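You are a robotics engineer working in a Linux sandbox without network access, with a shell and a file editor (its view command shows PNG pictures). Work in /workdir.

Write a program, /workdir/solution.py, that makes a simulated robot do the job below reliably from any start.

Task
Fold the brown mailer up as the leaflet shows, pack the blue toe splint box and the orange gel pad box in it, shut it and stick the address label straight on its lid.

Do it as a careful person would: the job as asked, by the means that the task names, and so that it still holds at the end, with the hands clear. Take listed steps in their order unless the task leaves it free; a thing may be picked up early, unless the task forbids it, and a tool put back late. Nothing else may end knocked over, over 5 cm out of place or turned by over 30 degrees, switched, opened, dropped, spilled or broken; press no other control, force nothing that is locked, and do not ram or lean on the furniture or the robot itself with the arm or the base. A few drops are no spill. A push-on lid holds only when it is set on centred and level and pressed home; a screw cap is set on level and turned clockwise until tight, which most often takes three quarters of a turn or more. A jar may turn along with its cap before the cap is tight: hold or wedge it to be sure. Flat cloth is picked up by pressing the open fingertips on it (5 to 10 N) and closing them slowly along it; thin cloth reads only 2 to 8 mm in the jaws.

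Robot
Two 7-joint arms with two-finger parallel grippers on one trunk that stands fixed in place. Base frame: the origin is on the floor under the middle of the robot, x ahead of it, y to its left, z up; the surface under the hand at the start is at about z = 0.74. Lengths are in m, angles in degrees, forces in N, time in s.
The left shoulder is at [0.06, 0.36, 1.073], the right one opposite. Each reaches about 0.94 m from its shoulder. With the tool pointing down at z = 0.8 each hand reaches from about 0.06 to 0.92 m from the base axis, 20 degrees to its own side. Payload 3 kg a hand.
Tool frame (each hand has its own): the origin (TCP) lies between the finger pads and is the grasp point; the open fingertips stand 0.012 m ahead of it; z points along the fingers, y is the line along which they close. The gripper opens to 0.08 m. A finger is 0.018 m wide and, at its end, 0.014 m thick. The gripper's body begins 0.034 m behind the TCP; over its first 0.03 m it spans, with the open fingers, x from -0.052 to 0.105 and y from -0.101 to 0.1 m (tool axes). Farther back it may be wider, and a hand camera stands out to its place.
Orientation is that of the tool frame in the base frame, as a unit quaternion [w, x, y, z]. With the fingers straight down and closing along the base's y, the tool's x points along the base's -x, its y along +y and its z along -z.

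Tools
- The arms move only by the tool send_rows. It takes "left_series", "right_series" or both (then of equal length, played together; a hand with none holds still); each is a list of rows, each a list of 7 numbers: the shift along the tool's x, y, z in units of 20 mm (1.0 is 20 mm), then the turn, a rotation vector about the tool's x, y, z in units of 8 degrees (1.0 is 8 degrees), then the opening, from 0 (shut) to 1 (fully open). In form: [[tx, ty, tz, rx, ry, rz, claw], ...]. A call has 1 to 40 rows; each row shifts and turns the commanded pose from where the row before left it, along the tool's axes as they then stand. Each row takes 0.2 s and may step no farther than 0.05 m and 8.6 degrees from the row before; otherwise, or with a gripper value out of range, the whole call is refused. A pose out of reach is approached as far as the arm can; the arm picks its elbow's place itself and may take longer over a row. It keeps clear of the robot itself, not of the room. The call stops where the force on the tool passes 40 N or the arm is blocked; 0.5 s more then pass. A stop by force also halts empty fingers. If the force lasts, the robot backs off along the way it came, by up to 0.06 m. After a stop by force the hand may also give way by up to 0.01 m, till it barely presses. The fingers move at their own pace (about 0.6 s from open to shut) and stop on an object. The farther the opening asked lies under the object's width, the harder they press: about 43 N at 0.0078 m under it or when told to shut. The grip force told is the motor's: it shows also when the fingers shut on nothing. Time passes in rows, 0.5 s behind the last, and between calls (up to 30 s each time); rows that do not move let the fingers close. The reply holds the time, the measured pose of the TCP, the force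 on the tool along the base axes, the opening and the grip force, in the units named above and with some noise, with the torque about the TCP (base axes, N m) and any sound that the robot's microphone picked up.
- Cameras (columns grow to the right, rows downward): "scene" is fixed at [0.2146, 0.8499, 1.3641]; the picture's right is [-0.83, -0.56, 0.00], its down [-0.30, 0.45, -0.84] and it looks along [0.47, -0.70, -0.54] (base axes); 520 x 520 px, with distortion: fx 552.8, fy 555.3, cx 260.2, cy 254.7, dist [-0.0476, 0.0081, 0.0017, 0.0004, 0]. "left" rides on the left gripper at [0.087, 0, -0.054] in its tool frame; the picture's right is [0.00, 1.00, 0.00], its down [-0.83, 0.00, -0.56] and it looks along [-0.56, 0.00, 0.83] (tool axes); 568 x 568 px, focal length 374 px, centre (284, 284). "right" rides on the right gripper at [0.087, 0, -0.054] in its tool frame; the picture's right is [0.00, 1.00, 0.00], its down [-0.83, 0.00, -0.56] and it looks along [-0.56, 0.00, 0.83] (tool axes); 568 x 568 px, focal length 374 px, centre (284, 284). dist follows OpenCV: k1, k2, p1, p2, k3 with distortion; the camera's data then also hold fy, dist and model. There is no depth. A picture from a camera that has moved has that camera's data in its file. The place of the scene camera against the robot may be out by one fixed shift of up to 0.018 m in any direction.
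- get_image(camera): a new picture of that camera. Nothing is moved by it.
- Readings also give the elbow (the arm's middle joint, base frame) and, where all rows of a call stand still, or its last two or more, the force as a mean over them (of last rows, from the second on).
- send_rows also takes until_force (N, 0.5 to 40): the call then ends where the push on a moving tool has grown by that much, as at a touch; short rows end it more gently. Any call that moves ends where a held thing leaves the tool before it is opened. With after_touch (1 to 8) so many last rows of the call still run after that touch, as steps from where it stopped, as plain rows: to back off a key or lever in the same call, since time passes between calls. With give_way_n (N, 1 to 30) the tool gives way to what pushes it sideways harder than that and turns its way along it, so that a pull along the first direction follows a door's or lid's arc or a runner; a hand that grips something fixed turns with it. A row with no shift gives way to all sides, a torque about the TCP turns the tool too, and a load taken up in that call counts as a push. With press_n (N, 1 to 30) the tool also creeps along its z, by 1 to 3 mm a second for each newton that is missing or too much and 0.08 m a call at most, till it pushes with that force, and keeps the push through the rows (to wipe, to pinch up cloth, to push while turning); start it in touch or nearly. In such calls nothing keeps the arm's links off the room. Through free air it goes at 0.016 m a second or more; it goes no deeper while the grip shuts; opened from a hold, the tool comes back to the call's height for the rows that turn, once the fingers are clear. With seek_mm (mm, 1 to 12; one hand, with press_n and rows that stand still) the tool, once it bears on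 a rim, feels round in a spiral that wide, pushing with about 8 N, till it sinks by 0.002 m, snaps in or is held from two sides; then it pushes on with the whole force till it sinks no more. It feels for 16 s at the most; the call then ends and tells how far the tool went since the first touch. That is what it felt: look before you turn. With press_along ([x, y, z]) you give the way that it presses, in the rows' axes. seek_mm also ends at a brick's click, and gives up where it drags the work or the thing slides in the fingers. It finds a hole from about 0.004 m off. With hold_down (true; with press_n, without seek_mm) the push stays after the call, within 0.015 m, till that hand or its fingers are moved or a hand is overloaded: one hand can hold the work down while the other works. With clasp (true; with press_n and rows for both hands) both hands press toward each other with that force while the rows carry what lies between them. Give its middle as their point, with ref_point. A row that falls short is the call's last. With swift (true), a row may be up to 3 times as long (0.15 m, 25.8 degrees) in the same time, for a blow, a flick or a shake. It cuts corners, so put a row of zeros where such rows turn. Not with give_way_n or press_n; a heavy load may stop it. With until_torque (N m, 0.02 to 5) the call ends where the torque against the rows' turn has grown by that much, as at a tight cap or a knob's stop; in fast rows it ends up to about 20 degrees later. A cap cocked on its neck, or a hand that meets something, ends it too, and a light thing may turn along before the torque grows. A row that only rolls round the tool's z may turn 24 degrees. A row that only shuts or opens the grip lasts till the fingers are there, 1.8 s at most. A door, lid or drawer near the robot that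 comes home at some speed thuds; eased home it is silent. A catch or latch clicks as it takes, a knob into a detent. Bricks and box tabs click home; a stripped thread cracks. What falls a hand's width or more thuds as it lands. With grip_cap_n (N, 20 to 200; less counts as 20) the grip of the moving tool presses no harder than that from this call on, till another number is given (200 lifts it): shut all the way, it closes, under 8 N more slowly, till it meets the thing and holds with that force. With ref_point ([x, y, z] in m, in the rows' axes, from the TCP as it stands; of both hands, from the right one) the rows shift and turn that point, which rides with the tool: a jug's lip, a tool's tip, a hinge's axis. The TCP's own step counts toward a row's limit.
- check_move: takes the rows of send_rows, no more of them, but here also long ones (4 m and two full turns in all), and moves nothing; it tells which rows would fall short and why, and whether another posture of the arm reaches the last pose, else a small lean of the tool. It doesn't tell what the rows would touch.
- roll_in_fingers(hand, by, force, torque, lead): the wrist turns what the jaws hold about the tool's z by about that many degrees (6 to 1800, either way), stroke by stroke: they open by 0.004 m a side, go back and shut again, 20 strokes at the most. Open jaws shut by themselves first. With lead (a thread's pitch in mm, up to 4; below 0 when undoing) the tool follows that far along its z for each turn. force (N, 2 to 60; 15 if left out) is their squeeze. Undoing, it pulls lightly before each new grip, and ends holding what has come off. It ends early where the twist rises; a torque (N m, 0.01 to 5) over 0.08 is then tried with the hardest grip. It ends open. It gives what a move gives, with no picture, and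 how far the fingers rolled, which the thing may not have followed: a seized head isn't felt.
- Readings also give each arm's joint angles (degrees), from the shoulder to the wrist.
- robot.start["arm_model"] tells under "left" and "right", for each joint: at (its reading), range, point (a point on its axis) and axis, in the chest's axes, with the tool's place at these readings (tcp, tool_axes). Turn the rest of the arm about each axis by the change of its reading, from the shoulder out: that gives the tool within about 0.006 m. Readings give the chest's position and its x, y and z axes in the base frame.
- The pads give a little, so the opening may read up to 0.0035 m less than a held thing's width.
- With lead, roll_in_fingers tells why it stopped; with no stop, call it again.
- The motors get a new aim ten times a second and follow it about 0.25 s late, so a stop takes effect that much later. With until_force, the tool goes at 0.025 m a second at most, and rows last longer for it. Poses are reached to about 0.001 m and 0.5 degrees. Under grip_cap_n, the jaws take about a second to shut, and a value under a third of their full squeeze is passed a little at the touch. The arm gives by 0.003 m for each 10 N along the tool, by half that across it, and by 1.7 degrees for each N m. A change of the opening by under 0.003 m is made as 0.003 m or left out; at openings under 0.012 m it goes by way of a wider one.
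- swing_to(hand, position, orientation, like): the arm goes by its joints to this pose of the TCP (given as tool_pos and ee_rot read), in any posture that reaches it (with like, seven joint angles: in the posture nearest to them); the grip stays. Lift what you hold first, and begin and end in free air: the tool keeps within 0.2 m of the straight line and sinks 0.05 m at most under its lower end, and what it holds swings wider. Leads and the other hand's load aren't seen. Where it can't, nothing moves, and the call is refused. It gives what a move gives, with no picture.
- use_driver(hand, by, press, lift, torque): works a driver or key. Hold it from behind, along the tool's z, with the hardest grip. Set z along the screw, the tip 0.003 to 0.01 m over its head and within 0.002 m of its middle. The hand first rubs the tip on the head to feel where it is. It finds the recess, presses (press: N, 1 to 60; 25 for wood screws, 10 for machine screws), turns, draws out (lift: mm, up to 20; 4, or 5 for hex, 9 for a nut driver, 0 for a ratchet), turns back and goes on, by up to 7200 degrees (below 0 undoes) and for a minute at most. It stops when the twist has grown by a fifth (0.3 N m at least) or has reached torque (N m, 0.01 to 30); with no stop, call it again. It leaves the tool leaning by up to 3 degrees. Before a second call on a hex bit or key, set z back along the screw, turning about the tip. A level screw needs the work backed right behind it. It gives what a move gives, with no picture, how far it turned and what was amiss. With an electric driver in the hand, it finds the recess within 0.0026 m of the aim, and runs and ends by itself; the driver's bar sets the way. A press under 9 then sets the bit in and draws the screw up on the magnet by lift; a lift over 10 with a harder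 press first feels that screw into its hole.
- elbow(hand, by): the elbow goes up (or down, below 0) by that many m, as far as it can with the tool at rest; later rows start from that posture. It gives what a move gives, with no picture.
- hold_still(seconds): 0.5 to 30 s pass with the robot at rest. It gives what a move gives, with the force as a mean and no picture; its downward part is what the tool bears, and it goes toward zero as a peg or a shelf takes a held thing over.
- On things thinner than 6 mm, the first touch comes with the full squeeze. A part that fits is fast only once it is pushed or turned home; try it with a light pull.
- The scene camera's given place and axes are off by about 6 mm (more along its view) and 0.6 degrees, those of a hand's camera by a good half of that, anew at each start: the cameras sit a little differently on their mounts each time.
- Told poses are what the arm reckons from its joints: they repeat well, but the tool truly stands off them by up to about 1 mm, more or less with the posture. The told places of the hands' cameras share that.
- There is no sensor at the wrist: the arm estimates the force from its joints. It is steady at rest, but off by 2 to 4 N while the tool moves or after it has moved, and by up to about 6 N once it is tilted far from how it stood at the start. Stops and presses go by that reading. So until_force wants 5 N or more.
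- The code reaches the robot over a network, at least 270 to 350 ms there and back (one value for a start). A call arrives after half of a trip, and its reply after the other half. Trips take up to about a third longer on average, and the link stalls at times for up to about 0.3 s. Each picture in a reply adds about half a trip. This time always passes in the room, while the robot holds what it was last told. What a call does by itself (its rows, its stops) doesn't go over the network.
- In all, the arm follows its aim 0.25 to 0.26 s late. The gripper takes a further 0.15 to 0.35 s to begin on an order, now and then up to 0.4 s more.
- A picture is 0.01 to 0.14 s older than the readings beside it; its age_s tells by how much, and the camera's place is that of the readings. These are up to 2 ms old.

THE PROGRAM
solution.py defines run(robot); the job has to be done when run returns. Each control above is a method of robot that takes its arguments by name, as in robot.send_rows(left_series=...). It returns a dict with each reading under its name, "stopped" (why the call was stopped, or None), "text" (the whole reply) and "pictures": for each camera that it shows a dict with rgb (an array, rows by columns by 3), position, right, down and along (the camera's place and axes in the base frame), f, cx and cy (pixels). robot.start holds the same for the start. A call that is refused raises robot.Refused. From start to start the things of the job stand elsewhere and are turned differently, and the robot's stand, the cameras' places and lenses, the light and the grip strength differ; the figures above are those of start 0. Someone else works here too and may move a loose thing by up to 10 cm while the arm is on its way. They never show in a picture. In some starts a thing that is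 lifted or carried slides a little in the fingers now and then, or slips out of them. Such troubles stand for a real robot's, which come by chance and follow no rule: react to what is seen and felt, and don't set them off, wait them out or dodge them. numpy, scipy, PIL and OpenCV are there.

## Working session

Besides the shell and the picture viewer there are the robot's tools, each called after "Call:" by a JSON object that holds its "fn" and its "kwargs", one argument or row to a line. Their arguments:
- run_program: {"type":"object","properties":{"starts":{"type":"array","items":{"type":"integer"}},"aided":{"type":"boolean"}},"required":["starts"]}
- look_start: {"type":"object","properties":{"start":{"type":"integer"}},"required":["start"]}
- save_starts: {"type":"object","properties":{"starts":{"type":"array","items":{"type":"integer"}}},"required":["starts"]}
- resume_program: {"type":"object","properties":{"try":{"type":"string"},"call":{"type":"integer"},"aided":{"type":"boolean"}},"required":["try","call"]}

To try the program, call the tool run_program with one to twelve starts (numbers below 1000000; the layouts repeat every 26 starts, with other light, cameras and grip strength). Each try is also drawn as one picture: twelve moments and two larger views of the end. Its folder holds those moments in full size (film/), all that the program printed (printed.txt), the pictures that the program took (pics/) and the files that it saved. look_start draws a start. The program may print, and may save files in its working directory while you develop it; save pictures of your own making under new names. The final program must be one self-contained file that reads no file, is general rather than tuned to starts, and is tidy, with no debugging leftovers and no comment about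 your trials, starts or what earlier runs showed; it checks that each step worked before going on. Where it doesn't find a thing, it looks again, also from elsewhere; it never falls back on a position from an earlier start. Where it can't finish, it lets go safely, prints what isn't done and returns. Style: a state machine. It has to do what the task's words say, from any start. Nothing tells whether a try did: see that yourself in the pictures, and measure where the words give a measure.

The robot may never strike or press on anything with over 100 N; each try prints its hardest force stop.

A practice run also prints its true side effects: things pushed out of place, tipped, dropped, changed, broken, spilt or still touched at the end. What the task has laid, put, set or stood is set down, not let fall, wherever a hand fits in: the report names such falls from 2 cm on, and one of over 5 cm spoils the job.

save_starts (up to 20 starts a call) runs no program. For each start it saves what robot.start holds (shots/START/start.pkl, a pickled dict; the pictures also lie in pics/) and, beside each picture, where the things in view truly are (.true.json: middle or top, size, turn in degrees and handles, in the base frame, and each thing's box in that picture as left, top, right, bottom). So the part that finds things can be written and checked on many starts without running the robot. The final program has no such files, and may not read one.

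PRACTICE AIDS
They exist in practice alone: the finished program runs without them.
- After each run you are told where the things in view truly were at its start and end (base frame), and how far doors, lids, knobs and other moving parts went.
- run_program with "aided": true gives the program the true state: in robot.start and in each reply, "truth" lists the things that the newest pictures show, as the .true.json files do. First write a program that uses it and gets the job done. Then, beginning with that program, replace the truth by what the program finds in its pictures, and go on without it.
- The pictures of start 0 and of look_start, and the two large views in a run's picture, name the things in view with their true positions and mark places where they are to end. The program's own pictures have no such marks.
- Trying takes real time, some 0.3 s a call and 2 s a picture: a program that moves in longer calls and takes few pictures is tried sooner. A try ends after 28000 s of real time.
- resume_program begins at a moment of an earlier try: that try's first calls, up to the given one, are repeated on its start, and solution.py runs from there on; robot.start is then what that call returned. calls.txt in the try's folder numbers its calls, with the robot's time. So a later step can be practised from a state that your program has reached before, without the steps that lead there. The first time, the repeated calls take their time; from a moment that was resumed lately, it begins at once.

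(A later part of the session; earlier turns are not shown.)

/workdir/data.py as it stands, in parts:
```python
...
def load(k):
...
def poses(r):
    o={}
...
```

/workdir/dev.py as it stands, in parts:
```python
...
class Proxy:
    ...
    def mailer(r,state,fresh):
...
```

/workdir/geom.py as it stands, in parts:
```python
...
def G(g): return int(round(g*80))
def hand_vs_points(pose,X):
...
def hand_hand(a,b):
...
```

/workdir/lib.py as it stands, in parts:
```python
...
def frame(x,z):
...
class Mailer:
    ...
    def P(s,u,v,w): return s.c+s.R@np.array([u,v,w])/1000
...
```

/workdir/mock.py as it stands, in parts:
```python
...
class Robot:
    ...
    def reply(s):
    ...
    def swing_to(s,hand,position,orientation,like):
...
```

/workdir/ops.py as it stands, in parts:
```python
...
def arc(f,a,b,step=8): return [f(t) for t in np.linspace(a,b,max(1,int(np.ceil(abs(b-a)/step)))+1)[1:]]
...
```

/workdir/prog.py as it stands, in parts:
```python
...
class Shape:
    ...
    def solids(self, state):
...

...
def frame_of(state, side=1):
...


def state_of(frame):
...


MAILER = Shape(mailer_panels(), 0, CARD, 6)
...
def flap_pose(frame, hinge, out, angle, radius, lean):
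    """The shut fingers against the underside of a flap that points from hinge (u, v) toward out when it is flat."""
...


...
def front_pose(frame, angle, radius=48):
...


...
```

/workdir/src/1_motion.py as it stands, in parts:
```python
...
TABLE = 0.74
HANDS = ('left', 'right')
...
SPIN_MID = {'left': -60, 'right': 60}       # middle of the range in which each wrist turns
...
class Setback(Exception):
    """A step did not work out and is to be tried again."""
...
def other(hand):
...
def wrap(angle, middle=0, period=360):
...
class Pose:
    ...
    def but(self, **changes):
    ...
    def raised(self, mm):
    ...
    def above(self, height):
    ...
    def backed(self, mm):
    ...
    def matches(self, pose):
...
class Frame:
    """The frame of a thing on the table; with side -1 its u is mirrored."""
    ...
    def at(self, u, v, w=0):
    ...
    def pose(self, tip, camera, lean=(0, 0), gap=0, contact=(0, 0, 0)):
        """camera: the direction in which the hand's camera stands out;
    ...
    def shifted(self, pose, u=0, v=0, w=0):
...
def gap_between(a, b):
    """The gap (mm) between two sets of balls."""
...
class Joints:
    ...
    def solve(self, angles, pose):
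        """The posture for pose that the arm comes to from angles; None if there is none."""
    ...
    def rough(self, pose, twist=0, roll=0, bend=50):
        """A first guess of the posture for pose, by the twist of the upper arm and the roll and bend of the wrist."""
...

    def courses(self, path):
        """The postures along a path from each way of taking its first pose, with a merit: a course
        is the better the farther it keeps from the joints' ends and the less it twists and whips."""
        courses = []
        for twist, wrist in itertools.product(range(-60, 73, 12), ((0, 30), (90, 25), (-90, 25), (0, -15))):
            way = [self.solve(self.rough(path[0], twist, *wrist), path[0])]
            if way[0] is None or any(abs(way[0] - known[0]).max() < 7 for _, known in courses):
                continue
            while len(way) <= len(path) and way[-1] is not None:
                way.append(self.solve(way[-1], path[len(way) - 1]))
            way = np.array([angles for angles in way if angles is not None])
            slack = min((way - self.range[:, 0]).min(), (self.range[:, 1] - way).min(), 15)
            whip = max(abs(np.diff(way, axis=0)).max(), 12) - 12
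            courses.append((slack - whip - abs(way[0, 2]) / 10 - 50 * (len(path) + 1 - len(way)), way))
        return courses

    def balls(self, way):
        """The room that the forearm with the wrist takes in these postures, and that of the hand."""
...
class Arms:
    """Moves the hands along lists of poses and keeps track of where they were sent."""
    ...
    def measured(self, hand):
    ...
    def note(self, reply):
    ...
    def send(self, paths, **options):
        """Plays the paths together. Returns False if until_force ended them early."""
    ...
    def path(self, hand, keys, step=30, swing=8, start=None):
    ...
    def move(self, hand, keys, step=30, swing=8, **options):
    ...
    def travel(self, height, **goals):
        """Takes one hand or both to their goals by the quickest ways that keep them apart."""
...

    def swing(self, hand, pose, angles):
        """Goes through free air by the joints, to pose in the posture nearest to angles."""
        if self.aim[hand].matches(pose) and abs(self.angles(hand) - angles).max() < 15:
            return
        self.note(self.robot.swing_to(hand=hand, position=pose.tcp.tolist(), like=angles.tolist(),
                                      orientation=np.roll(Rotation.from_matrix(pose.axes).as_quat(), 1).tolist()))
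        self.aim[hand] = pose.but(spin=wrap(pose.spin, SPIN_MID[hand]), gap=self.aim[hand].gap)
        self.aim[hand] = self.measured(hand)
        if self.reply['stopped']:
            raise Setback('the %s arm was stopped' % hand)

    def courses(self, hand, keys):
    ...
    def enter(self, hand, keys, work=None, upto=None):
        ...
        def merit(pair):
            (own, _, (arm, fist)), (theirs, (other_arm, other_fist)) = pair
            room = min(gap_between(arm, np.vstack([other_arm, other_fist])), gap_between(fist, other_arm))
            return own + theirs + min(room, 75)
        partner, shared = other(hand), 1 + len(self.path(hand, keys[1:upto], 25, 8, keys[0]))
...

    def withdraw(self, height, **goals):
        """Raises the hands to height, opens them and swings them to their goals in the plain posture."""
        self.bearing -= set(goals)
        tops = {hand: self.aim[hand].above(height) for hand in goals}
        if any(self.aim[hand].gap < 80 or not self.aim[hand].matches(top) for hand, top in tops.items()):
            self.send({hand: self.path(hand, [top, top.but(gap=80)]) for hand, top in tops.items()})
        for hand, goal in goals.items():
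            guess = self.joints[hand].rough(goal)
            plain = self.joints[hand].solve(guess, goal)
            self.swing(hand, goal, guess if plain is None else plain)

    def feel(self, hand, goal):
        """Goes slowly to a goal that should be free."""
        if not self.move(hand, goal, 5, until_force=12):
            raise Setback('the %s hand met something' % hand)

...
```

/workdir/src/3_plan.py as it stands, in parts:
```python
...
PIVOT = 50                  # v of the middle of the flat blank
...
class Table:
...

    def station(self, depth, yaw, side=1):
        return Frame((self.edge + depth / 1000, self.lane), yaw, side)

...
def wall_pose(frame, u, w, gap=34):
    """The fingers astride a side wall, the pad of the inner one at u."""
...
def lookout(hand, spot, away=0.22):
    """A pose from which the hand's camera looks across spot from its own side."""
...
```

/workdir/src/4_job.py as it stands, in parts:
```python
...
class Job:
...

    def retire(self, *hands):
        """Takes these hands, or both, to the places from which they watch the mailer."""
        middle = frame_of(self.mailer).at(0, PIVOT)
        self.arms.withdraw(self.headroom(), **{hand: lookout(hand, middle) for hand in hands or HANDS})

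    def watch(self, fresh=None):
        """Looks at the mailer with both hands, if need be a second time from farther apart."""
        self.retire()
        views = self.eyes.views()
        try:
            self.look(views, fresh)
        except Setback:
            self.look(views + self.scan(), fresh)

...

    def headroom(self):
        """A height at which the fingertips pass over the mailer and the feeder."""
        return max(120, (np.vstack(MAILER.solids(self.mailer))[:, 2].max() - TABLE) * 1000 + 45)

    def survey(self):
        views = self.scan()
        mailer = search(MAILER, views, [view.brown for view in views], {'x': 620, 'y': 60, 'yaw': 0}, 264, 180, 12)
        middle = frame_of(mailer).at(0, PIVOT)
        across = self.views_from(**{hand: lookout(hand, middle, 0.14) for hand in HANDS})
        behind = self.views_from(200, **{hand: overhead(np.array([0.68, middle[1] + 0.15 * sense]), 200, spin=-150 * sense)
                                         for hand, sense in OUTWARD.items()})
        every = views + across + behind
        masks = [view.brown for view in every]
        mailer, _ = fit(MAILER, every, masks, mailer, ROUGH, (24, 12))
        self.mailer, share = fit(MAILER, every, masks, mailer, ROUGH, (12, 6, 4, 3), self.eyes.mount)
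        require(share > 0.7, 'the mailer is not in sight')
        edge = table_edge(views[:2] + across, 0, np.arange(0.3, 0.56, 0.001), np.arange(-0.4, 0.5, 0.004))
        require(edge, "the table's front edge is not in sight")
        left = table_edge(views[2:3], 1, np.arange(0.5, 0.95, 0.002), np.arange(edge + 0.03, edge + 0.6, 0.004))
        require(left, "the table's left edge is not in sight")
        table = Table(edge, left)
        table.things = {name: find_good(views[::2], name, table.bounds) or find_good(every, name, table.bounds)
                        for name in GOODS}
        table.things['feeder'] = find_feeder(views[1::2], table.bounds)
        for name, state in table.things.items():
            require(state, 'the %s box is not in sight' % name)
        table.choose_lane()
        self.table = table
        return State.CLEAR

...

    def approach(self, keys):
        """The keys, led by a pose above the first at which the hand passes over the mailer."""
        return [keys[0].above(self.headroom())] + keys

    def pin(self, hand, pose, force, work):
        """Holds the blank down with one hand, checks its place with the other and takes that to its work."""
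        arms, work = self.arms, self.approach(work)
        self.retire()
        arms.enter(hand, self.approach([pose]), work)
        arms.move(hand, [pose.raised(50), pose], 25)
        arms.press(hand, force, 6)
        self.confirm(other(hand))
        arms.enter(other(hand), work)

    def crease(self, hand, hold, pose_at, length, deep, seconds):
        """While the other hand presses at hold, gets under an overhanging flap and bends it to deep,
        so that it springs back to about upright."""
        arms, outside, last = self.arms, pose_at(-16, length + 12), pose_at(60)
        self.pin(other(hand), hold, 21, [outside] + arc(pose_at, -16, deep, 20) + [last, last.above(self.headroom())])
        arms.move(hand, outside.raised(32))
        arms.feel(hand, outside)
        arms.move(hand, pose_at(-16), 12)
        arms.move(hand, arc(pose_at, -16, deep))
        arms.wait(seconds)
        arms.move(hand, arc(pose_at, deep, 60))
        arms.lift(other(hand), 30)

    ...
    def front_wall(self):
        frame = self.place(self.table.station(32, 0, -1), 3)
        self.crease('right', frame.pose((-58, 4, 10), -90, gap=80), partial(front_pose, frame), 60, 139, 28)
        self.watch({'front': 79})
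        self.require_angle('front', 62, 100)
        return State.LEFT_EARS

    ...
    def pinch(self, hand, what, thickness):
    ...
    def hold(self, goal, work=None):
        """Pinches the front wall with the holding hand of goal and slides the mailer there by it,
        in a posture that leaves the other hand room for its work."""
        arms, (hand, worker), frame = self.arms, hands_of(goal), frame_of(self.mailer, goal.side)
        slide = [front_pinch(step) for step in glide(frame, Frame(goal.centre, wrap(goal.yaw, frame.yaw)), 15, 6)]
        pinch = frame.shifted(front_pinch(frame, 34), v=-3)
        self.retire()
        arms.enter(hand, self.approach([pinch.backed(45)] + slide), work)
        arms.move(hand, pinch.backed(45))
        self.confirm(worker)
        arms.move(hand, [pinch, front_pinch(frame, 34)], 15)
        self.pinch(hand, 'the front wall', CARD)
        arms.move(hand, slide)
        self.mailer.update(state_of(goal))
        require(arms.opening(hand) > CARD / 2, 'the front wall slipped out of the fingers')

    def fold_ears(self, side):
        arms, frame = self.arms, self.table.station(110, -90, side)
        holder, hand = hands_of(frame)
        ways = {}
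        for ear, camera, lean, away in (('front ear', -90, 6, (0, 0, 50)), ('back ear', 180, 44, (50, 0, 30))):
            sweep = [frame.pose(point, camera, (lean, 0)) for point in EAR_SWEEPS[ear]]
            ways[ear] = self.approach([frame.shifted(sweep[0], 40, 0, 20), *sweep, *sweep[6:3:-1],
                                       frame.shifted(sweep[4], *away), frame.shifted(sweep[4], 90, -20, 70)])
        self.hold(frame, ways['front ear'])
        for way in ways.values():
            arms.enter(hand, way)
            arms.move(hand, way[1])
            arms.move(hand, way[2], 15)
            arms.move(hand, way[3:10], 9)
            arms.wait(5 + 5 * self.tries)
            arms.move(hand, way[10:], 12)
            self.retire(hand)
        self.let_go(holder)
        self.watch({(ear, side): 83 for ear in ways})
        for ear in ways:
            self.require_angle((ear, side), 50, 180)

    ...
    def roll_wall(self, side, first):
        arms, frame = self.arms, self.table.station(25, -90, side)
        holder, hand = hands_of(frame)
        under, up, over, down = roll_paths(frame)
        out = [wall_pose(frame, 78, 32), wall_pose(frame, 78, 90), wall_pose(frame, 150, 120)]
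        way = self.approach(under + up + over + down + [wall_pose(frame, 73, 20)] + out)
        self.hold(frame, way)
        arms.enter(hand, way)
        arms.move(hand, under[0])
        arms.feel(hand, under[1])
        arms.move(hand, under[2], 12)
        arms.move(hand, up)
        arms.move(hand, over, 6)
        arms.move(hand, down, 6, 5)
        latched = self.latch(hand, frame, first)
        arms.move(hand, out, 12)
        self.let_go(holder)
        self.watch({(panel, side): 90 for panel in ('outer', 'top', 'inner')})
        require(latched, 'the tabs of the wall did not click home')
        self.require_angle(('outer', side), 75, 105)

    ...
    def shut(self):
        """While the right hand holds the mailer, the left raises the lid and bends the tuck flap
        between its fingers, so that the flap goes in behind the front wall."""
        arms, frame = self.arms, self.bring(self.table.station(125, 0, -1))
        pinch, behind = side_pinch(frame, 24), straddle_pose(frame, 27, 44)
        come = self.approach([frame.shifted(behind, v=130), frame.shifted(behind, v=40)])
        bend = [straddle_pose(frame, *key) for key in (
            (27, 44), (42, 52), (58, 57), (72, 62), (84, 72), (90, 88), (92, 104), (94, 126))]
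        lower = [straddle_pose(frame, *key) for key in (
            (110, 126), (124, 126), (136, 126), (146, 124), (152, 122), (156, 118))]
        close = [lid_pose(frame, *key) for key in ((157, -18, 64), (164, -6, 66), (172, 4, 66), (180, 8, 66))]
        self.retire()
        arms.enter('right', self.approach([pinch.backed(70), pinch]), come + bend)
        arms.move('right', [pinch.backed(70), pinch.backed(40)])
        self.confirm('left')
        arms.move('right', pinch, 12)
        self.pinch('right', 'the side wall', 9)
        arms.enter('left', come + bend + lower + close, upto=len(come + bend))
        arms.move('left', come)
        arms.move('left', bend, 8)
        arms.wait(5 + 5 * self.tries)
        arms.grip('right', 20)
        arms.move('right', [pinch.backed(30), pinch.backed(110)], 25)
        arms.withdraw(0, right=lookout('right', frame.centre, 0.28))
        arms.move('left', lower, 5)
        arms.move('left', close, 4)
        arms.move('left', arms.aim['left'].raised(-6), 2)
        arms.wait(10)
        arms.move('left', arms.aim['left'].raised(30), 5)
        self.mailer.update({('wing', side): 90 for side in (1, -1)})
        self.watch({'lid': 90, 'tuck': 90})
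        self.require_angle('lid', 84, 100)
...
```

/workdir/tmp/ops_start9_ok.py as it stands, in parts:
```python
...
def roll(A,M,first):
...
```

```bash
cd /workdir && cat > tmp/c1.py <<'E'
import sys; sys.path.insert(0,'/workdir')
import numpy as np,pickle,itertools,prog as P
from functools import partial
class R: start=pickle.load(open('/workdir/shots/0/start.pkl','rb'))
A=P.Arms(R)
js=lambda q:','.join('%.0f'%x for x in q)
def pair(tag,holder,hk,work,n=3):
    w=P.other(holder); o=[]
    C=[(own,way,A.joints[w].balls(way[::-2])) for own,way in A.courses(w,work)]
    for own,way in A.courses(holder,hk):
        arm,fist=A.joints[holder].balls(way[-1:])
        for th,ww,(oa,of) in C:
            room=min(P.gap_between(arm,np.vstack([oa,of])),P.gap_between(fist,oa)); o.append((own+th+min(room,65),own,th,room,way,ww))
    o.sort(key=lambda x:-x[0])
    for m,own,th,room,way,ww in o[:n]: print(tag,'m%.0f own%.0f work%.0f room%.0f'%(m,own,th,room),'H',js(way[-1]),'| W',js(ww[0]),'..',js(ww.min(0)[4:]),'..',js(ww.max(0)[3:]))
if __name__=='__main__':
  for lane in (.1,.16,.22):
   for yaw in (0,-15):
    for lean in ((0,0),(-8,0),(0,5)):
        fr=P.Frame((.432+.022*(yaw<0),lane),yaw,-1); f=partial(P.front_pose,fr); h=fr.pose((-58,4,10),-90,lean,80)
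        pair('%.2f %d %s'%(lane,yaw,lean),'left',[h.above(170),h],[f(-16,72).above(120),f(-16,72)]+P.arc(f,-16,139,20)+[f(60),f(60).above(120)],1)
E
python3 tmp/c1.py
```

```text
0.10 0 (0, 0) m35 own-2 work10 room26 H 42,29,-9,134,15,18,110 | W 97,5,-47,151,75,20,-110 .. 75,20,-142 .. 151,123,42,-110
0.10 0 (-8, 0) m63 own0 work10 room53 H 22,30,7,130,1,28,118 | W 97,5,-47,151,75,20,-110 .. 75,20,-142 .. 151,123,42,-110
0.10 0 (0, 5) m65 own-2 work10 room57 H 19,29,10,136,-2,13,119 | W 97,5,-47,151,75,20,-110 .. 75,20,-142 .. 151,123,42,-110
0.10 -15 (0, 0) m50 own-2 work12 room39 H 17,31,12,129,-18,21,119 | W 85,7,-28,149,86,10,-101 .. 86,10,-141 .. 149,136,31,-101
0.10 -15 (-8, 0) m64 own-2 work12 room54 H 7,35,22,123,-20,33,118 | W 85,7,-28,149,86,10,-101 .. 86,10,-141 .. 149,136,31,-101
0.10 -15 (0, 5) m66 own-4 work12 room58 H 4,34,22,130,-22,19,119 | W 85,7,-28,149,86,10,-101 .. 86,10,-141 .. 149,136,31,-101
0.16 0 (0, 0) m52 own0 work13 room39 H 21,26,3,140,-5,14,118 | W 80,10,-24,144,73,18,-103 .. 73,18,-141 .. 144,121,31,-103
0.16 0 (-8, 0) m65 own-0 work13 room53 H 10,28,13,135,-7,26,117 | W 80,10,-24,144,73,18,-103 .. 73,18,-141 .. 144,121,31,-103
0.16 0 (0, 5) m67 own-3 work13 room58 H 5,27,15,141,-11,11,119 | W 80,10,-24,144,73,18,-103 .. 73,18,-141 .. 144,121,31,-103
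0.16 -15 (0, 0) m50 own-3 work14 room39 H 4,30,17,134,-26,19,119 | W 70,12,-8,143,78,7,-89 .. 78,7,-143 .. 143,137,21,-89
0.16 -15 (-8, 0) m64 own-4 work13 room55 H -6,34,28,128,-28,32,119 | W 83,12,-21,142,81,10,-90 .. 81,10,-137 .. 142,135,25,-90
0.16 -15 (0, 5) m65 own-5 work14 room56 H -9,33,27,134,-31,19,119 | W 70,12,-8,143,78,7,-89 .. 78,7,-143 .. 143,137,21,-89
0.22 0 (0, 0) m52 own-2 work14 room40 H 7,24,8,144,-16,12,119 | W 66,15,-7,137,66,16,-92 .. 66,11,-141 .. 137,117,20,-92
0.22 0 (-8, 0) m66 own-3 work14 room55 H -7,27,21,139,-18,25,119 | W 66,15,-7,137,66,16,-92 .. 66,11,-141 .. 137,117,20,-92
0.22 0 (0, 5) m68 own-4 work14 room58 H -8,26,20,144,-20,11,119 | W 66,15,-7,137,66,16,-92 .. 66,11,-141 .. 137,117,20,-92
0.22 -15 (0, 0) m50 own-5 work14 room40 H -9,29,22,138,-35,18,119 | W 67,17,-2,136,64,5,-73 .. 64,-1,-141 .. 136,135,13,-73
0.22 -15 (-8, 0) m64 own-6 work14 room55 H -21,34,34,132,-37,33,119 | W 67,17,-2,136,64,5,-73 .. 64,-1,-141 .. 136,135,13,-73
0.22 -15 (0, 5) m65 own-7 work14 room58 H -23,33,33,137,-40,19,119 | W 67,17,-2,136,64,5,-73 .. 64,-1,-141 .. 136,135,13,-73
```

```bash
cd /workdir && cat > tmp/c2.py <<'E'
from c1 import *
import geom as G
def g(p): return (p.tcp,p.axes,p.gap/80)
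def cloud(fr,ang):
    st={**P.state_of(fr),**ang}; o=[]
    for sol,nm in zip(P.MAILER.solids(st),P.MAILER.panels):
        if nm=='base' or nm[0] in('outer','top','inner'): continue
        o+=[np.linspace(a,b,int(np.linalg.norm(a-b)/.004)+2) for a,b in zip(sol,np.roll(sol,1,0))]
    return np.vstack(o)
if __name__=='__main__':
  base={'back':83,'lid':-57,'tuck':49,('wing',1):86,('wing',-1):86,('back ear',1):-24,('back ear',-1):-24}
  for u,v,cam,lean,wu in ((-58,4,-90,0,72),(-58,10,-90,8,72),(-62,12,-80,8,76),(-66,14,-75,8,78),(-66,16,-75,12,78),(-66,20,-70,10,78),(-60,16,-78,10,78)):
    fr=P.Frame((.432,.1),0,-1)
    def f(angle,radius=48): return P.flap_pose(fr,(wu,-56.5),-90,angle,radius,(0,-np.interp(angle,(0,40,90,132),(25,30,40,42))))
    h=fr.pose((u,v,3),cam,-lean*P.ray(cam),80)
    hh=min(G.hand_hand(g(h),g(f(a)))+(a,) for a in range(-16,140,10))
    hm=min(G.hand_vs_points(g(h),cloud(fr,{**base,'front':a}))[:2]+(a,) for a in range(0,145,10))
    hl=min(G.hand_vs_points(g(h.raised(z)),cloud(fr,{**base,'front':80}))[:2]+(z,) for z in range(0,150,15))
    print((u,v,cam,lean,wu),'HH %.0f %s %s %d'%hh,'HM %.0f %s %d'%hm,'rise %.0f %s %d'%hl)
    for lane in (.1,.2):
        fr=P.Frame((.432,lane),0,-1); h=fr.pose((u,v,3),cam,-lean*P.ray(cam),80)
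        pair('   %.2f'%lane,'left',[h.above(190),h],[f(-16,72).above(120),f(-16,72)]+P.arc(f,-16,139,20)+[f(60),f(60).above(120)],1)
E
cd tmp; python3 c2.py
```

```text
(-58, 4, -90, 0, 72) HH 10 cam body 44 HM 2 body 130 rise 4 block 0
   0.10 m20 own-3 work11 room12 H 51,31,-16,133,27,19,101 | W 88,4,-38,151,75,19,-110 .. 75,19,-144 .. 151,122,39,-110
   0.20 m52 own-1 work15 room37 H 13,26,5,142,-11,12,118 | W 58,13,0,140,65,14,-94 .. 65,8,-146 .. 140,118,18,-94
(-58, 10, -90, 8, 72) HH 10 cam body 84 HM -10 block 0 rise -10 block 0
   0.10 m77 own-3 work15 room66 H 10,30,16,137,-5,10,119 | W 50,3,0,152,72,17,-108 .. 72,15,-155 .. 152,121,27,-108
   0.20 m80 own2 work14 room63 H -8,28,21,144,-13,8,113 | W 67,13,-9,139,68,16,-96 .. 68,13,-142 .. 139,118,22,-96
(-62, 12, -80, 8, 76) HH 1 cam body 84 HM -11 block 0 rise -11 block 0
   0.10 m91 own11 work15 room65 H 11,31,16,136,-1,12,105 | W 50,3,0,152,73,16,-109 .. 73,15,-155 .. 152,122,27,-109
   0.20 m91 own11 work15 room69 H -10,29,22,143,-14,11,103 | W 58,12,0,140,66,14,-94 .. 66,8,-147 .. 140,119,18,-94
(-66, 14, -75, 8, 78) HH -1 cam body 94 HM -13 block 0 rise -13 block 0
   0.10 m93 own13 work15 room68 H 10,31,16,135,-1,14,100 | W 51,3,0,152,73,16,-109 .. 73,15,-155 .. 152,122,27,-109
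   0.20 m90 own10 work15 room80 H -14,30,25,141,-20,13,103 | W 58,12,0,140,66,14,-94 .. 66,9,-147 .. 140,119,19,-94
(-66, 16, -75, 12, 78) HH 1 cam body 134 HM -13 block 0 rise -13 block 0
   0.10 m92 own12 work15 room70 H 6,31,20,136,8,13,90 | W 51,3,0,152,73,16,-109 .. 73,15,-155 .. 152,122,27,-109
   0.20 m91 own11 work15 room69 H -12,29,24,142,2,12,83 | W 58,12,0,140,66,14,-94 .. 66,9,-147 .. 140,119,19,-94
(-66, 20, -70, 10, 78) HH -6 cam body 134 HM -16 body 0 rise -16 body 0
   0.10 m93 own13 work15 room66 H 12,30,15,135,10,15,84 | W 51,3,0,152,73,16,-109 .. 73,15,-155 .. 152,122,27,-109
   0.20 m91 own11 work15 room75 H -12,29,24,141,-6,14,85 | W 58,12,0,140,66,14,-94 .. 66,9,-147 .. 140,119,19,-94
(-60, 16, -78, 10, 78) HH -1 cam body 104 HM -11 block 0 rise -11 block 0
   0.10 m93 own13 work15 room66 H 9,30,18,137,5,12,97 | W 51,3,0,152,73,16,-109 .. 73,15,-155 .. 152,122,27,-109
   0.20 m91 own11 work15 room68 H -11,29,23,143,-5,11,93 | W 58,12,0,140,66,14,-94 .. 66,9,-147 .. 140,119,19,-94
```

```bash
cd /workdir && cat > tmp/c3.py <<'E'
from c2 import *
base={'back':83,'lid':-57,'tuck':49,('wing',1):86,('wing',-1):86,('back ear',1):-24,('back ear',-1):-24}
for u,v,cam,lean in ((-112,15,90,0),(-112,15,90,4),(-108,14,94,4),(-104,14,98,4),(-108,18,94,8)):
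    fr=P.Frame((.432,.1),0,-1)
    def f(angle,radius=48): return P.front_pose(fr,angle,radius)
    h=fr.pose((u,v,3),cam,-lean*P.ray(cam),80)
    hh=min(G.hand_hand(g(h),g(f(a)))+(a,) for a in range(-16,140,10))
    hm=min(G.hand_vs_points(g(h),cloud(fr,{**base,'front':a}))[:2]+(a,) for a in range(0,145,10))
    hl=min(G.hand_vs_points(g(h.raised(z)),cloud(fr,{**base,'front':0}))[:2]+(z,) for z in range(0,150,15))
    print((u,v,cam,lean),'HH %.0f %s %s %d'%hh,'HM %.0f %s %d'%hm,'rise %.0f %s %d'%hl)
    for lane in (.1,.2):
        fr=P.Frame((.432,lane),0,-1); h=fr.pose((u,v,3),cam,-lean*P.ray(cam),80)
        pair('   %.2f'%lane,'left',[h.above(190),h],[f(-16,72).above(120),f(-16,72)]+P.arc(f,-16,139,20)+[f(60),f(60).above(120)],1)
E
cd tmp; python3 c3.py; cd ..; grep -n "def front\|def back" -A28 ops.py | head -90
```

```text
(-112, 15, 90, 0) HH 40 body body 134 HM 3 block 110 rise 7 cam 60
   0.10 m94 own15 work15 room64 H 26,33,1,126,-1,21,-62 | W 50,3,0,152,72,17,-108 .. 72,15,-155 .. 152,121,27,-108
   0.20 m93 own14 work15 room64 H 11,30,4,134,-8,17,-68 | W 58,13,0,140,65,14,-94 .. 65,8,-146 .. 140,118,18,-94
(-112, 15, 90, 4) HH 35 body body 134 HM -1 block 110 rise 7 cam 60
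   0.10 m94 own14 work15 room71 H 20,34,6,124,-17,25,-49 | W 50,3,0,152,72,17,-108 .. 72,15,-155 .. 152,121,27,-108
   0.20 m93 own13 work15 room74 H 5,31,10,132,-25,21,-53 | W 58,13,0,140,65,14,-94 .. 65,8,-146 .. 140,118,18,-94
(-108, 14, 94, 4) HH 37 body body 134 HM -3 block 110 rise 8 cam 45
   0.10 m94 own14 work15 room68 H 21,33,5,125,-17,24,-53 | W 50,3,0,152,72,17,-108 .. 72,15,-155 .. 152,121,27,-108
   0.20 m93 own13 work15 room71 H 6,30,9,133,-26,20,-56 | W 58,13,0,140,65,14,-94 .. 65,8,-146 .. 140,118,18,-94
(-104, 14, 98, 4) HH 39 body body 134 HM -3 block 110 rise 9 cam 45
   0.10 m94 own14 work15 room66 H 22,33,5,126,-17,23,-56 | W 50,3,0,152,72,17,-108 .. 72,15,-155 .. 152,121,27,-108
   0.20 m93 own13 work15 room69 H 6,30,9,133,-26,19,-60 | W 58,13,0,140,65,14,-94 .. 65,8,-146 .. 140,118,18,-94
(-108, 18, 94, 8) HH 35 body body 134 HM -5 block 110 rise 8 cam 45
   0.10 m94 own14 work15 room66 H 22,34,4,124,-22,27,-48 | W 50,3,0,152,72,17,-108 .. 72,15,-155 .. 152,121,27,-108
   0.20 m93 own13 work15 room72 H 6,30,9,131,-33,23,-49 | W 58,13,0,140,65,14,-94 .. 65,8,-146 .. 140,118,18,-94
27:def back_wall(A,M):
28-    F,L=hands_b(M); K=['bW','lid=','tuck','bE']
29-    A.move(L,A.aim[L].but(tip=A.aim[L].tip+M.R@[0,0.015,0]))
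30-    q=link_pose(M,0,0,88,36)
31-    A.travel(90,**{L:q.but(tip=q.tip-q.R[:,2]*0.05),F:M.pose((-25,-22,12),-90,(0,-22),80)})
32-    A.press(F,22); A.move(L,q,step=0.012); A.grip(L,0); st(A,M,L,'pinched',K)
33-    def go(keys,tag):
34-        A.move(L,[link_pose(M,*k) for k in keys],step=0.006); st(A,M,L,tag,K); st(A,M,F,'   ')
35-    def taut(keys,tag):
36-        A.move(L,[M.pose((0,*(np.array([56.5,1.5])+r*cs(e)+19*cs(al))),0,(0,90-al),0) for e,r,al in keys],step=0.012); st(A,M,L,tag,K); st(A,M,F,'   ')
37-    taut([(7,171,90),(15,171,92),(25,171,95),(35,171,98),(48,171,95),(60,171,100),(72,171,98),(84,171,92)],'up')
38-    A.wait(2); st(A,M,F,'waited')
39-    taut([(72,171,80),(60,171,70),(48,171,60),(35,171,52),(22,171,46)],'down')
40-    for r in (163,159,155,151,147,143):
41-        taut([(22,r,46)],'push')
42-        if tr(A.last,'brown mailer lid')['now']<-25: break
43-    else: return
44-    go([(66,3,55),(78,14,66),(90,25,70)],'90')
45-    go([(105,33,70),(120,40,68),(135,44,65),(145,46,65)],'145')
46-    go([(155,46,65)],'155')
47-    A.wait(20); st(A,M,L,'held',K)
48-    go([(135,42,65),(115,36,68),(100,31,72),(88,27,78)],'back')
49-    A.grip(L,36); A.move(L,A.aim[L].but(tip=A.aim[L].tip-A.aim[L].R[:,2]*0.05)); st(A,M,L,'free',K); A.lift(F)
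50:def front_wall(A,M):
51-    F,L=hands_b(M); K=['fW','fE','bW']
52-    P=lambda t,r=48: flap_pose(M,-56.5,-1,t,u=72,r=r,lean=np.interp(t,[0,40,90,132],[25,30,40,42]))
53-    out=M.pose((72,-127,-14),-90,(0,-25),0,edge=(-9,0,0))
54-    A.travel(130,**{F:out.but(up=0.13)}); st(A,M,F,'F out',K)
55-    A.travel(150,**{L:M.pose((-58,4,12),-90,(0,0),80),F:out.but(up=0.03)}); st(A,M,L,'over',K)
56-    A.press(L,18,gap=8); st(A,M,L,'hold',K)
57-    A.feel(F,out); A.move(F,P(-16),step=0.012)
58-    A.move(F,arc(P,-16,40)); st(A,M,F,'40',K)
59-    A.move(F,arc(P,40,90)); st(A,M,F,'90',K); st(A,M,L,'   ')
60-    A.move(F,arc(P,90,132)); st(A,M,F,'132',K); st(A,M,L,'   ')
61-    A.move(F,P(139)); st(A,M,F,'139',K); st(A,M,L,'   ')
62-    A.wait(28); st(A,M,F,'held',K)
63-    A.move(F,arc(P,139,70)); st(A,M,F,'off',K)
64-    A.lift(L,75); st(A,M,L,'free',K)
65-def hold_pose(M,gap=0,u=-60,lean=(-22,-4)):
66-    return M.pose((u,-58.8,32),180,lean,gap)
67-def aside(A,M,cam):
68-    """worker of M turns to this camera azimuth beside the box"""
69-    _,W=hands_b(M); a=A.aim[W]; q=M.pose((215,10,100),cam,(0,0),a.gap); q=q.but(spin=wrap(q.spin,SPIN_MID[W]))
70-    A.move(W,[a.but(up=max(0,q.tip[2]-0.02-a.tip[2])),q.but(spin=a.spin)]); A.send({W:between(A.aim[W],q)})
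71-def take_front(A,M,height=130,**kw):
72-    H,_=hands_b(M); q=hold_pose(M,34,**kw); q=q.but(tip=q.tip+M.R@[0,-0.003,0])
73-    A.travel(height,**{H:q.but(tip=q.tip-q.R[:,2]*0.045)}); A.move(H,q,step=0.015); A.move(H,hold_pose(M,0,**kw)); A.stay(H,0.4)
74-def slide(A,M,N,**kw):
75-    H,_=hands_b(M); dy=wrap(N.yaw-M.yaw); n=int(max(abs(dy)/6,np.linalg.norm(N.c-M.c)/0.015))+1
76-    A.move(H,[hold_pose(Frame(M.c+(N.c-M.c)*k,M.yaw+dy*k,M.side),**kw) for k in np.arange(1,n+1)/n])
77-FRONT_EAR=[(132,-90,30),(141,-61,29),(139,-45,28),(127,-31,26),(112,-22,25),(95,-18,25),(82,-23,25),(73,-28,25)]
78-BACK_EAR=[(144,108,22),(136,84,22),(135,58,22),(128,38,22),(111,25,22),(92,22,22),(82,27,22),(76,34,22)]
--
96:    def back(u,w,v):
97-        gap,lean,twist=(np.interp(w,[10,70],k) for k in ([20,50],[28,35],[-16,0]))
98-        return M.pose((u,v,w),twist-90,lean*cs(twist),gap,edge=(0,gap/2+14.5,0))
99-    def pad(u,w,lean,gap): return M.pose((u,-6,w),-90,(lean,0),gap,edge=(0,gap/2,0))
100-    def lifted(t):
101-        c,s=cs(t); r=np.interp(t,[50,90],[117,108])
102-        return back(93.2+r*c+1.5*s,1.5+r*s-1.5*c,np.interp(t,[25,75],[-45,-8]))
103-    enter=[back(234,20,-45),back(234,-12,-45),back(213,-12,-45)]
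104-    up=arc(lifted,-6,90,6)
105-    over=[back(93.2+46*cs(t)[0]+1.5,62.6+46*cs(t)[1],-8) for t in (102,114,126)]
106-    down=[pad(*k) for k in ((64,90,33,48),(61,78,28,48),(59,66,22,47),(58,53,14,46),(60,42,7,43),(66,33,2,38),(73,28,0,34))]
107-    return enter,up,over,down
108-def roll(A,M,first):
109-    H,W=hands_b(M); S='R' if M.side==1 else 'L'; K=[S+'outW',S+'Wtop',S+'inW',S+'fE',S+'bE','bW','fW']
110-    enter,up,over,down=roll_paths(M)
111-    aside(A,M,-90); A.travel(0,**{W:enter[0]}); A.feel(W,enter[1]); A.move(W,enter[2],step=0.012); st(A,M,W,'in',K)
112-    A.move(W,up); st(A,M,W,'90',K)
113-    A.move(W,over,step=0.006); st(A,M,W,'126',K)
114-    seat(A,M,first)
115-def seat(A,M,first):
116-    H,W=hands_b(M); S='R' if M.side==1 else 'L'; K=[S+'outW',S+'Wtop',S+'inW',S+'fE',S+'bE','bW','fW']
117-    down=roll_paths(M)[3]; A.move(W,down,step=0.006,swing=5); st(A,M,W,'d',K)
118-    P=lambda w,u=90,g=34:M.pose((u+g/2,-2,w),-90,(0,0),g)
119-    f0=A.force(W)[2]; A.heard=''
120-    def bear(limit):
121-        for _ in range(14):
122-            if 'click' in A.heard or A.force(W)[2]-f0>limit: break
123-            A.move(W,A.aim[W].but(up=-0.002),step=0.003); st(A,M,W,'down',K)
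124-        for _ in range(3):
```

```bash
cd /workdir && cat > tmp/ed.py <<'E'
class Ed:
    def __init__(s,p): s.p='/workdir/'+p; s.s=open(s.p).read()
    def sub(s,a,b,n=1):
        assert s.s.count(a)>=1,a
        assert n==0 or s.s.count(a)==n,(s.s.count(a),a)
        s.s=s.s.replace(a,b); return s
    def cut(s,start,end,new):
        i=s.s.index(start); j=s.s.index(end,i+1); s.s=s.s[:i]+new+s.s[j:]; return s
    def __enter__(s): return s
    def __exit__(s,t,*a):
        if t is None: open(s.p,'w').write(s.s)
E
python3 - <<'E'
import sys; sys.path.insert(0,'tmp')
from ed import Ed
with Ed('src/4_job.py') as e:
    e.cut("    def headroom(self):","    def survey(",'''    def headroom(self, *poses):
        """A height at which the fingertips pass over the feeder and the mailer, or over its parts along these poses."""
        corners = np.vstack(MAILER.solids(self.mailer))
        if poses:
            line = np.linspace(poses[0].tip, poses[-1].tip, 12)
            corners = corners[cdist(corners[:, :2], line[:, :2]).min(1) < 0.15]
        return max(120, (corners[:, 2].max(initial=0) - TABLE) * 1000 + 45)

''')
    e.cut("    def retire(self","    def watch(",'''    def retire(self, *hands):
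        """Takes these hands, or both, to the places from which they watch the mailer."""
        arms = self.arms
        goals = {hand: lookout(hand, frame_of(self.mailer).at(0, PIVOT)) for hand in hands or HANDS}
        arms.release({hand: arms.aim[hand].above(self.headroom(arms.aim[hand], goal)) for hand, goal in goals.items()})
        for hand, goal in goals.items():
            arms.swing(hand, goal)

''')
    e.cut("    def approach(self","    def pin(",'''    def approach(self, hand, keys):
        """The keys, led by a pose above the first to which the hand can swing from its lookout."""
        start = lookout(hand, frame_of(self.mailer).at(0, PIVOT))
        return [keys[0].above(self.headroom(start, keys[0]))] + keys

''')
    e.sub("arms, work = self.arms, self.approach(work)","arms, work = self.arms, self.approach(other(hand), work)")
    e.sub("self.approach([pose])","self.approach(hand, [pose])")
    e.sub("[last, last.above(self.headroom())]","[last, last.above(120)]")
    e.sub("frame.pose((-58, 4, 10), -90, gap=80)","frame.pose((-111, 21, 10), 90, gap=80)")
    e.sub("self.approach([pinch.backed(45)] + slide)","self.approach(hand, [pinch.backed(45)] + slide)")
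    e.sub("self.table.station(110, -90, side)","self.table.station(110 if side < 0 else 25, -90, side)")
    e.sub('''            ways[ear] = self.approach([frame.shifted(sweep[0], 40, 0, 20), *sweep, *sweep[6:3:-1],
                                       frame.shifted(sweep[4], *away), frame.shifted(sweep[4], 90, -20, 70)])
''','''            ways[ear] = [frame.shifted(sweep[0], 50, 0, 110), frame.shifted(sweep[0], 40, 0, 20), *sweep,
                         *sweep[6:3:-1], frame.shifted(sweep[4], *away), frame.shifted(sweep[4], 110, -10, 100)]
''')
    e.sub("self.table.station(25, -90, side)\n        holder","self.table.station(25, -90, side, 100 * (side < 0))\n        holder")
    e.sub("way = self.approach(under + up + over + down + [wall_pose(frame, 73, 20)] + out)","way = [under[0].above(120), *under, *up, *over, *down, wall_pose(frame, 73, 20), *out]")
    e.sub("self.approach([frame.shifted(behind, v=130)","self.approach('left', [frame.shifted(behind, v=130)")
    e.sub("self.approach([pinch.backed(70), pinch])","self.approach('right', [pinch.backed(70), pinch])")
    e.sub('''        arms.move('right', [pinch.backed(30), pinch.backed(110)], 25)
        arms.withdraw(0, right=lookout('right', frame.centre, 0.28))
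''','''        arms.move('right', [pinch.backed(30), pinch.backed(100)], 25)
        arms.swing('right', lookout('right', frame.centre, 0.28))
''')
with Ed('src/3_plan.py') as e:
    e.sub('''    def station(self, depth, yaw, side=1):
        return Frame((self.edge + depth / 1000, self.lane), yaw, side)''','''    def station(self, depth, yaw, side=1, right=0):
        return Frame((self.edge + depth / 1000, self.lane - right / 1000), yaw, side)''')
with Ed('src/1_motion.py') as e:
    e.cut("    def swing(self","    def courses(",'''    def swing(self, hand, pose, angles=None):
        """Goes through free air by the joints, to pose in the posture nearest to angles, or in the plain one."""
        if angles is None:
            angles = self.joints[hand].plain(pose)
        if self.aim[hand].matches(pose) and abs(self.angles(hand) - angles).max() < 15:
            return
        try:
            self.note(self.robot.swing_to(hand=hand, position=pose.tcp.tolist(), like=angles.tolist(),
                                          orientation=np.roll(Rotation.from_matrix(pose.axes).as_quat(), 1).tolist()))
        except self.robot.Refused:
            return self.travel(0, **{hand: pose})
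        self.aim[hand] = pose.but(spin=wrap(pose.spin, SPIN_MID[hand]), gap=self.aim[hand].gap)
        self.aim[hand] = self.measured(hand)
        if self.reply['stopped']:
            raise Setback('the %s arm was stopped' % hand)

''')
    e.cut("    def withdraw(","    def feel(",'''    def release(self, tops):
        """Raises the hands to these poses and opens them."""
        self.bearing -= set(tops)
        if any(self.aim[hand].gap < 80 or not self.aim[hand].matches(top) for hand, top in tops.items()):
            self.send({hand: self.path(hand, [top, top.but(gap=80)]) for hand, top in tops.items()})

''')
    e.sub("    def courses(self, path):",'''    def plain(self, pose):
        angles = self.solve(self.rough(pose), pose)
        return self.rough(pose) if angles is None else angles

    def courses(self, path):''')
    e.sub("if way[0] is None or any(","if way[0] is None or abs(way[0][2]) > 70 or any(")
    e.sub("abs(way[0, 2]) / 10","abs(way[0, 2]) / 6")
    e.sub("min(room, 75)","min(room, 70)")
E
time ./mk.sh 9 10; ./mk.sh 0:0.18 0:0.24
```

```text
9 lane 0.10 t 920 pics 57 {'blue': '11,8'} l124>(51 52)+0 c55 r29 0.3s | l124>(155 0)+171 c68 r0 0.0s | l124>(155 0)+71 c83 r0 0.0s | l124>(32 0)-90 c83 r0 0.0s
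     WIl0 WIr-0 WIr16 WIl8 WIl0 WIr-0 WIl21 WIr-1 WIl0 WIr-0 TUl0 TUr-0 TUr12 TUl44 TUl0 TUr-0 BAr33 BAl10 BAl0 BAr-0 FRl7 FRr-24 FRl0 FRr-0 LEr5 LEl35 LEl0 LEl3 LEl0 LEr
     WINGS limit left 7 10,-5,8,167,68,27,-136 94
     WINGS AA 51 r.wrist/l6 L17,26,8,145,-22,10,-44 R54,27,-4,131,55,32,-90 144
     FRONT_WALL left lid 6 cam 375
     LEFT_EARS HH 10 body/block 408
     RIGHT_EARS HH 10 block/body 481
     RIGHT_EARS limit left 2 -128,23,153,172,26,17,-89 527
     RIGHT_EARS sw left low 63 pad+ 532
     RIGHT_WALL limit left 1 63,-27,-46,173,1,15,-72 587
     PACK_BLUE left lid 5 fing+ 707
     PACK_ORANGE left lid 6 fing+ 740
     LABEL right lid 4 pad- 879
10 lane 0.14 t 930 pics 59 {'blue': '15,82', 'orange': '-9,98'} l124>(155 0)+175 c31 r0 0.0s | l124>(155 0)+75 c60 r0 0.0s | l124>(32 0)-90 c61 r0 0.0s
     WIl0 WIr-0 WIr7 WIl8 WIl0 WIr-0 WIl12 WIr9 WIl0 WIr-0 TUl0 TUr-0 TUr4 TUl45 TUl0 TUr-0 BAr28 BAl-5 BAl0 BAr-0 FRl10 FRr-14 FRl0 FRr-0 LEr10 LEl13 LEl0 LEl-2 LEl0 LEr
     WINGS AA 51 r.wrist/l6 L14,28,6,140,-13,12,-58 R46,34,1,119,44,34,-81 159
     FRONT_WALL left lid 6 cam 389
     LEFT_EARS HH 10 body/block 423
     RIGHT_EARS HH 10 block/body 496
     RIGHT_EARS sw left low 90 pad+ 547
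     RIGHT_WALL limit left 8 82,-27,-79,166,-20,15,-68 602
     PACK_BLUE left lid 5 fing+ 721
     PACK_ORANGE left lid 6 fing+ 750
     LABEL right lid 3 pad- 889
0 lane 0.18 t 886 pics 55 {'orange': '-37,174'} l124>(155 0)+10 c23 r34 0.3s | l124>(32 0)-90 c71 r0 0.0s
     WIl0 WIr-0 WIr-1 WIl55 WIl0 WIr-0 WIl16 WIr-3 WIl0 WIr-0 TUl0 TUr-0 TUr3 TUl41 TUl0 TUr-0 BAr18 BAl10 BAl0 BAr-0 FRl11 FRr-21 FRl0 FRr-0 LEr19 LEl11 LEl0 LEl1 LEl0 L
     WINGS limit left 8 -58,-12,60,166,65,39,-148 60
     WINGS AA 51 r.wrist/l6 L11,24,5,151,-18,6,-57 R61,34,-6,119,53,35,-81 110
     TUCK left orange 12 body 174
     FRONT_WALL left lid 6 cam 341
     FRONT_WALL sw AA 52 r.block/w L11,31,6,133,-10,17,-64 R61,9,-12,132,39,35,-77 298
     LEFT_EARS HH 10 body/block 374
     RIGHT_EARS AA 43 r.bump/w L-53,34,70,164,62,-12,-142 R51,33,3,124,6,19,48 447
     RIGHT_EARS HH 10 block/body 447
     RIGHT_EARS limit left 0 -124,18,136,174,39,13,-115 493
     RIGHT_EARS reach left -3 [0.36 0.27 0.92] 493
     RIGHT_EARS sw left low 58 pad+ 498
     RIGHT_WALL limit left 1 67,-39,-81,173,-49,22,-54 503
     LEFT_WALL limit left 7 4,-5,-6,167,68,30,-53 578
     PACK_BLUE left lid 5 fing+ 675
     PACK_ORANGE left lid 6 fing+ 705
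     SHUT sw left lid 28 pad+ 716
     LABEL right lid 4 pad+ 845
     LABEL sw right low -34 pad+ 885
     LABEL sw right lid 20 body 885
0 lane 0.24 t 909 pics 58 {'blue': '-1,41', 'orange': '-37,234'} l124>(155 0)+10 c23 r38 0.3s | l124>(32 0)-90 c71 r0 0.0s
     WIl0 WIr-0 WIr1 WIl6 WIl0 WIr-0 WIl13 WIr2 WIl0 WIr-0 TUl0 TUr-0 TUr2 TUl35 TUl0 TUr-0 BAr9 BAl-0 BAl0 BAr-0 FRl22 FRr-6 FRl0 FRr-0 LEr7 LEl10 LEl0 LEl0 LEl0 LEr-0 R
     WINGS AA 51 r.wrist/l6 L5,22,3,154,-16,4,-67 R61,39,-4,109,48,36,-72 135
     TUCK left orange 12 body 199
     FRONT_WALL left lid 6 cam 366
     LEFT_EARS HH 10 body/block 399
     RIGHT_EARS limit left 0 84,-23,-98,174,-7,4,-98 517
     RIGHT_EARS HH 10 block/body 472
     RIGHT_WALL limit left 2 49,-53,-74,172,-46,40,-66 578
     PACK_BLUE left lid 5 fing+ 698
     PACK_ORANGE left lid 6 fing+ 728
     SHUT reach right -15 [0.61 0.18 0.93] 755
     LABEL right lid 4 pad+ 868
     LABEL sw right low -21 pad+ 908
     LABEL sw right lid 24 body 908
real	0m14.918s
user	0m29.479s
sys	0m0.107s
```

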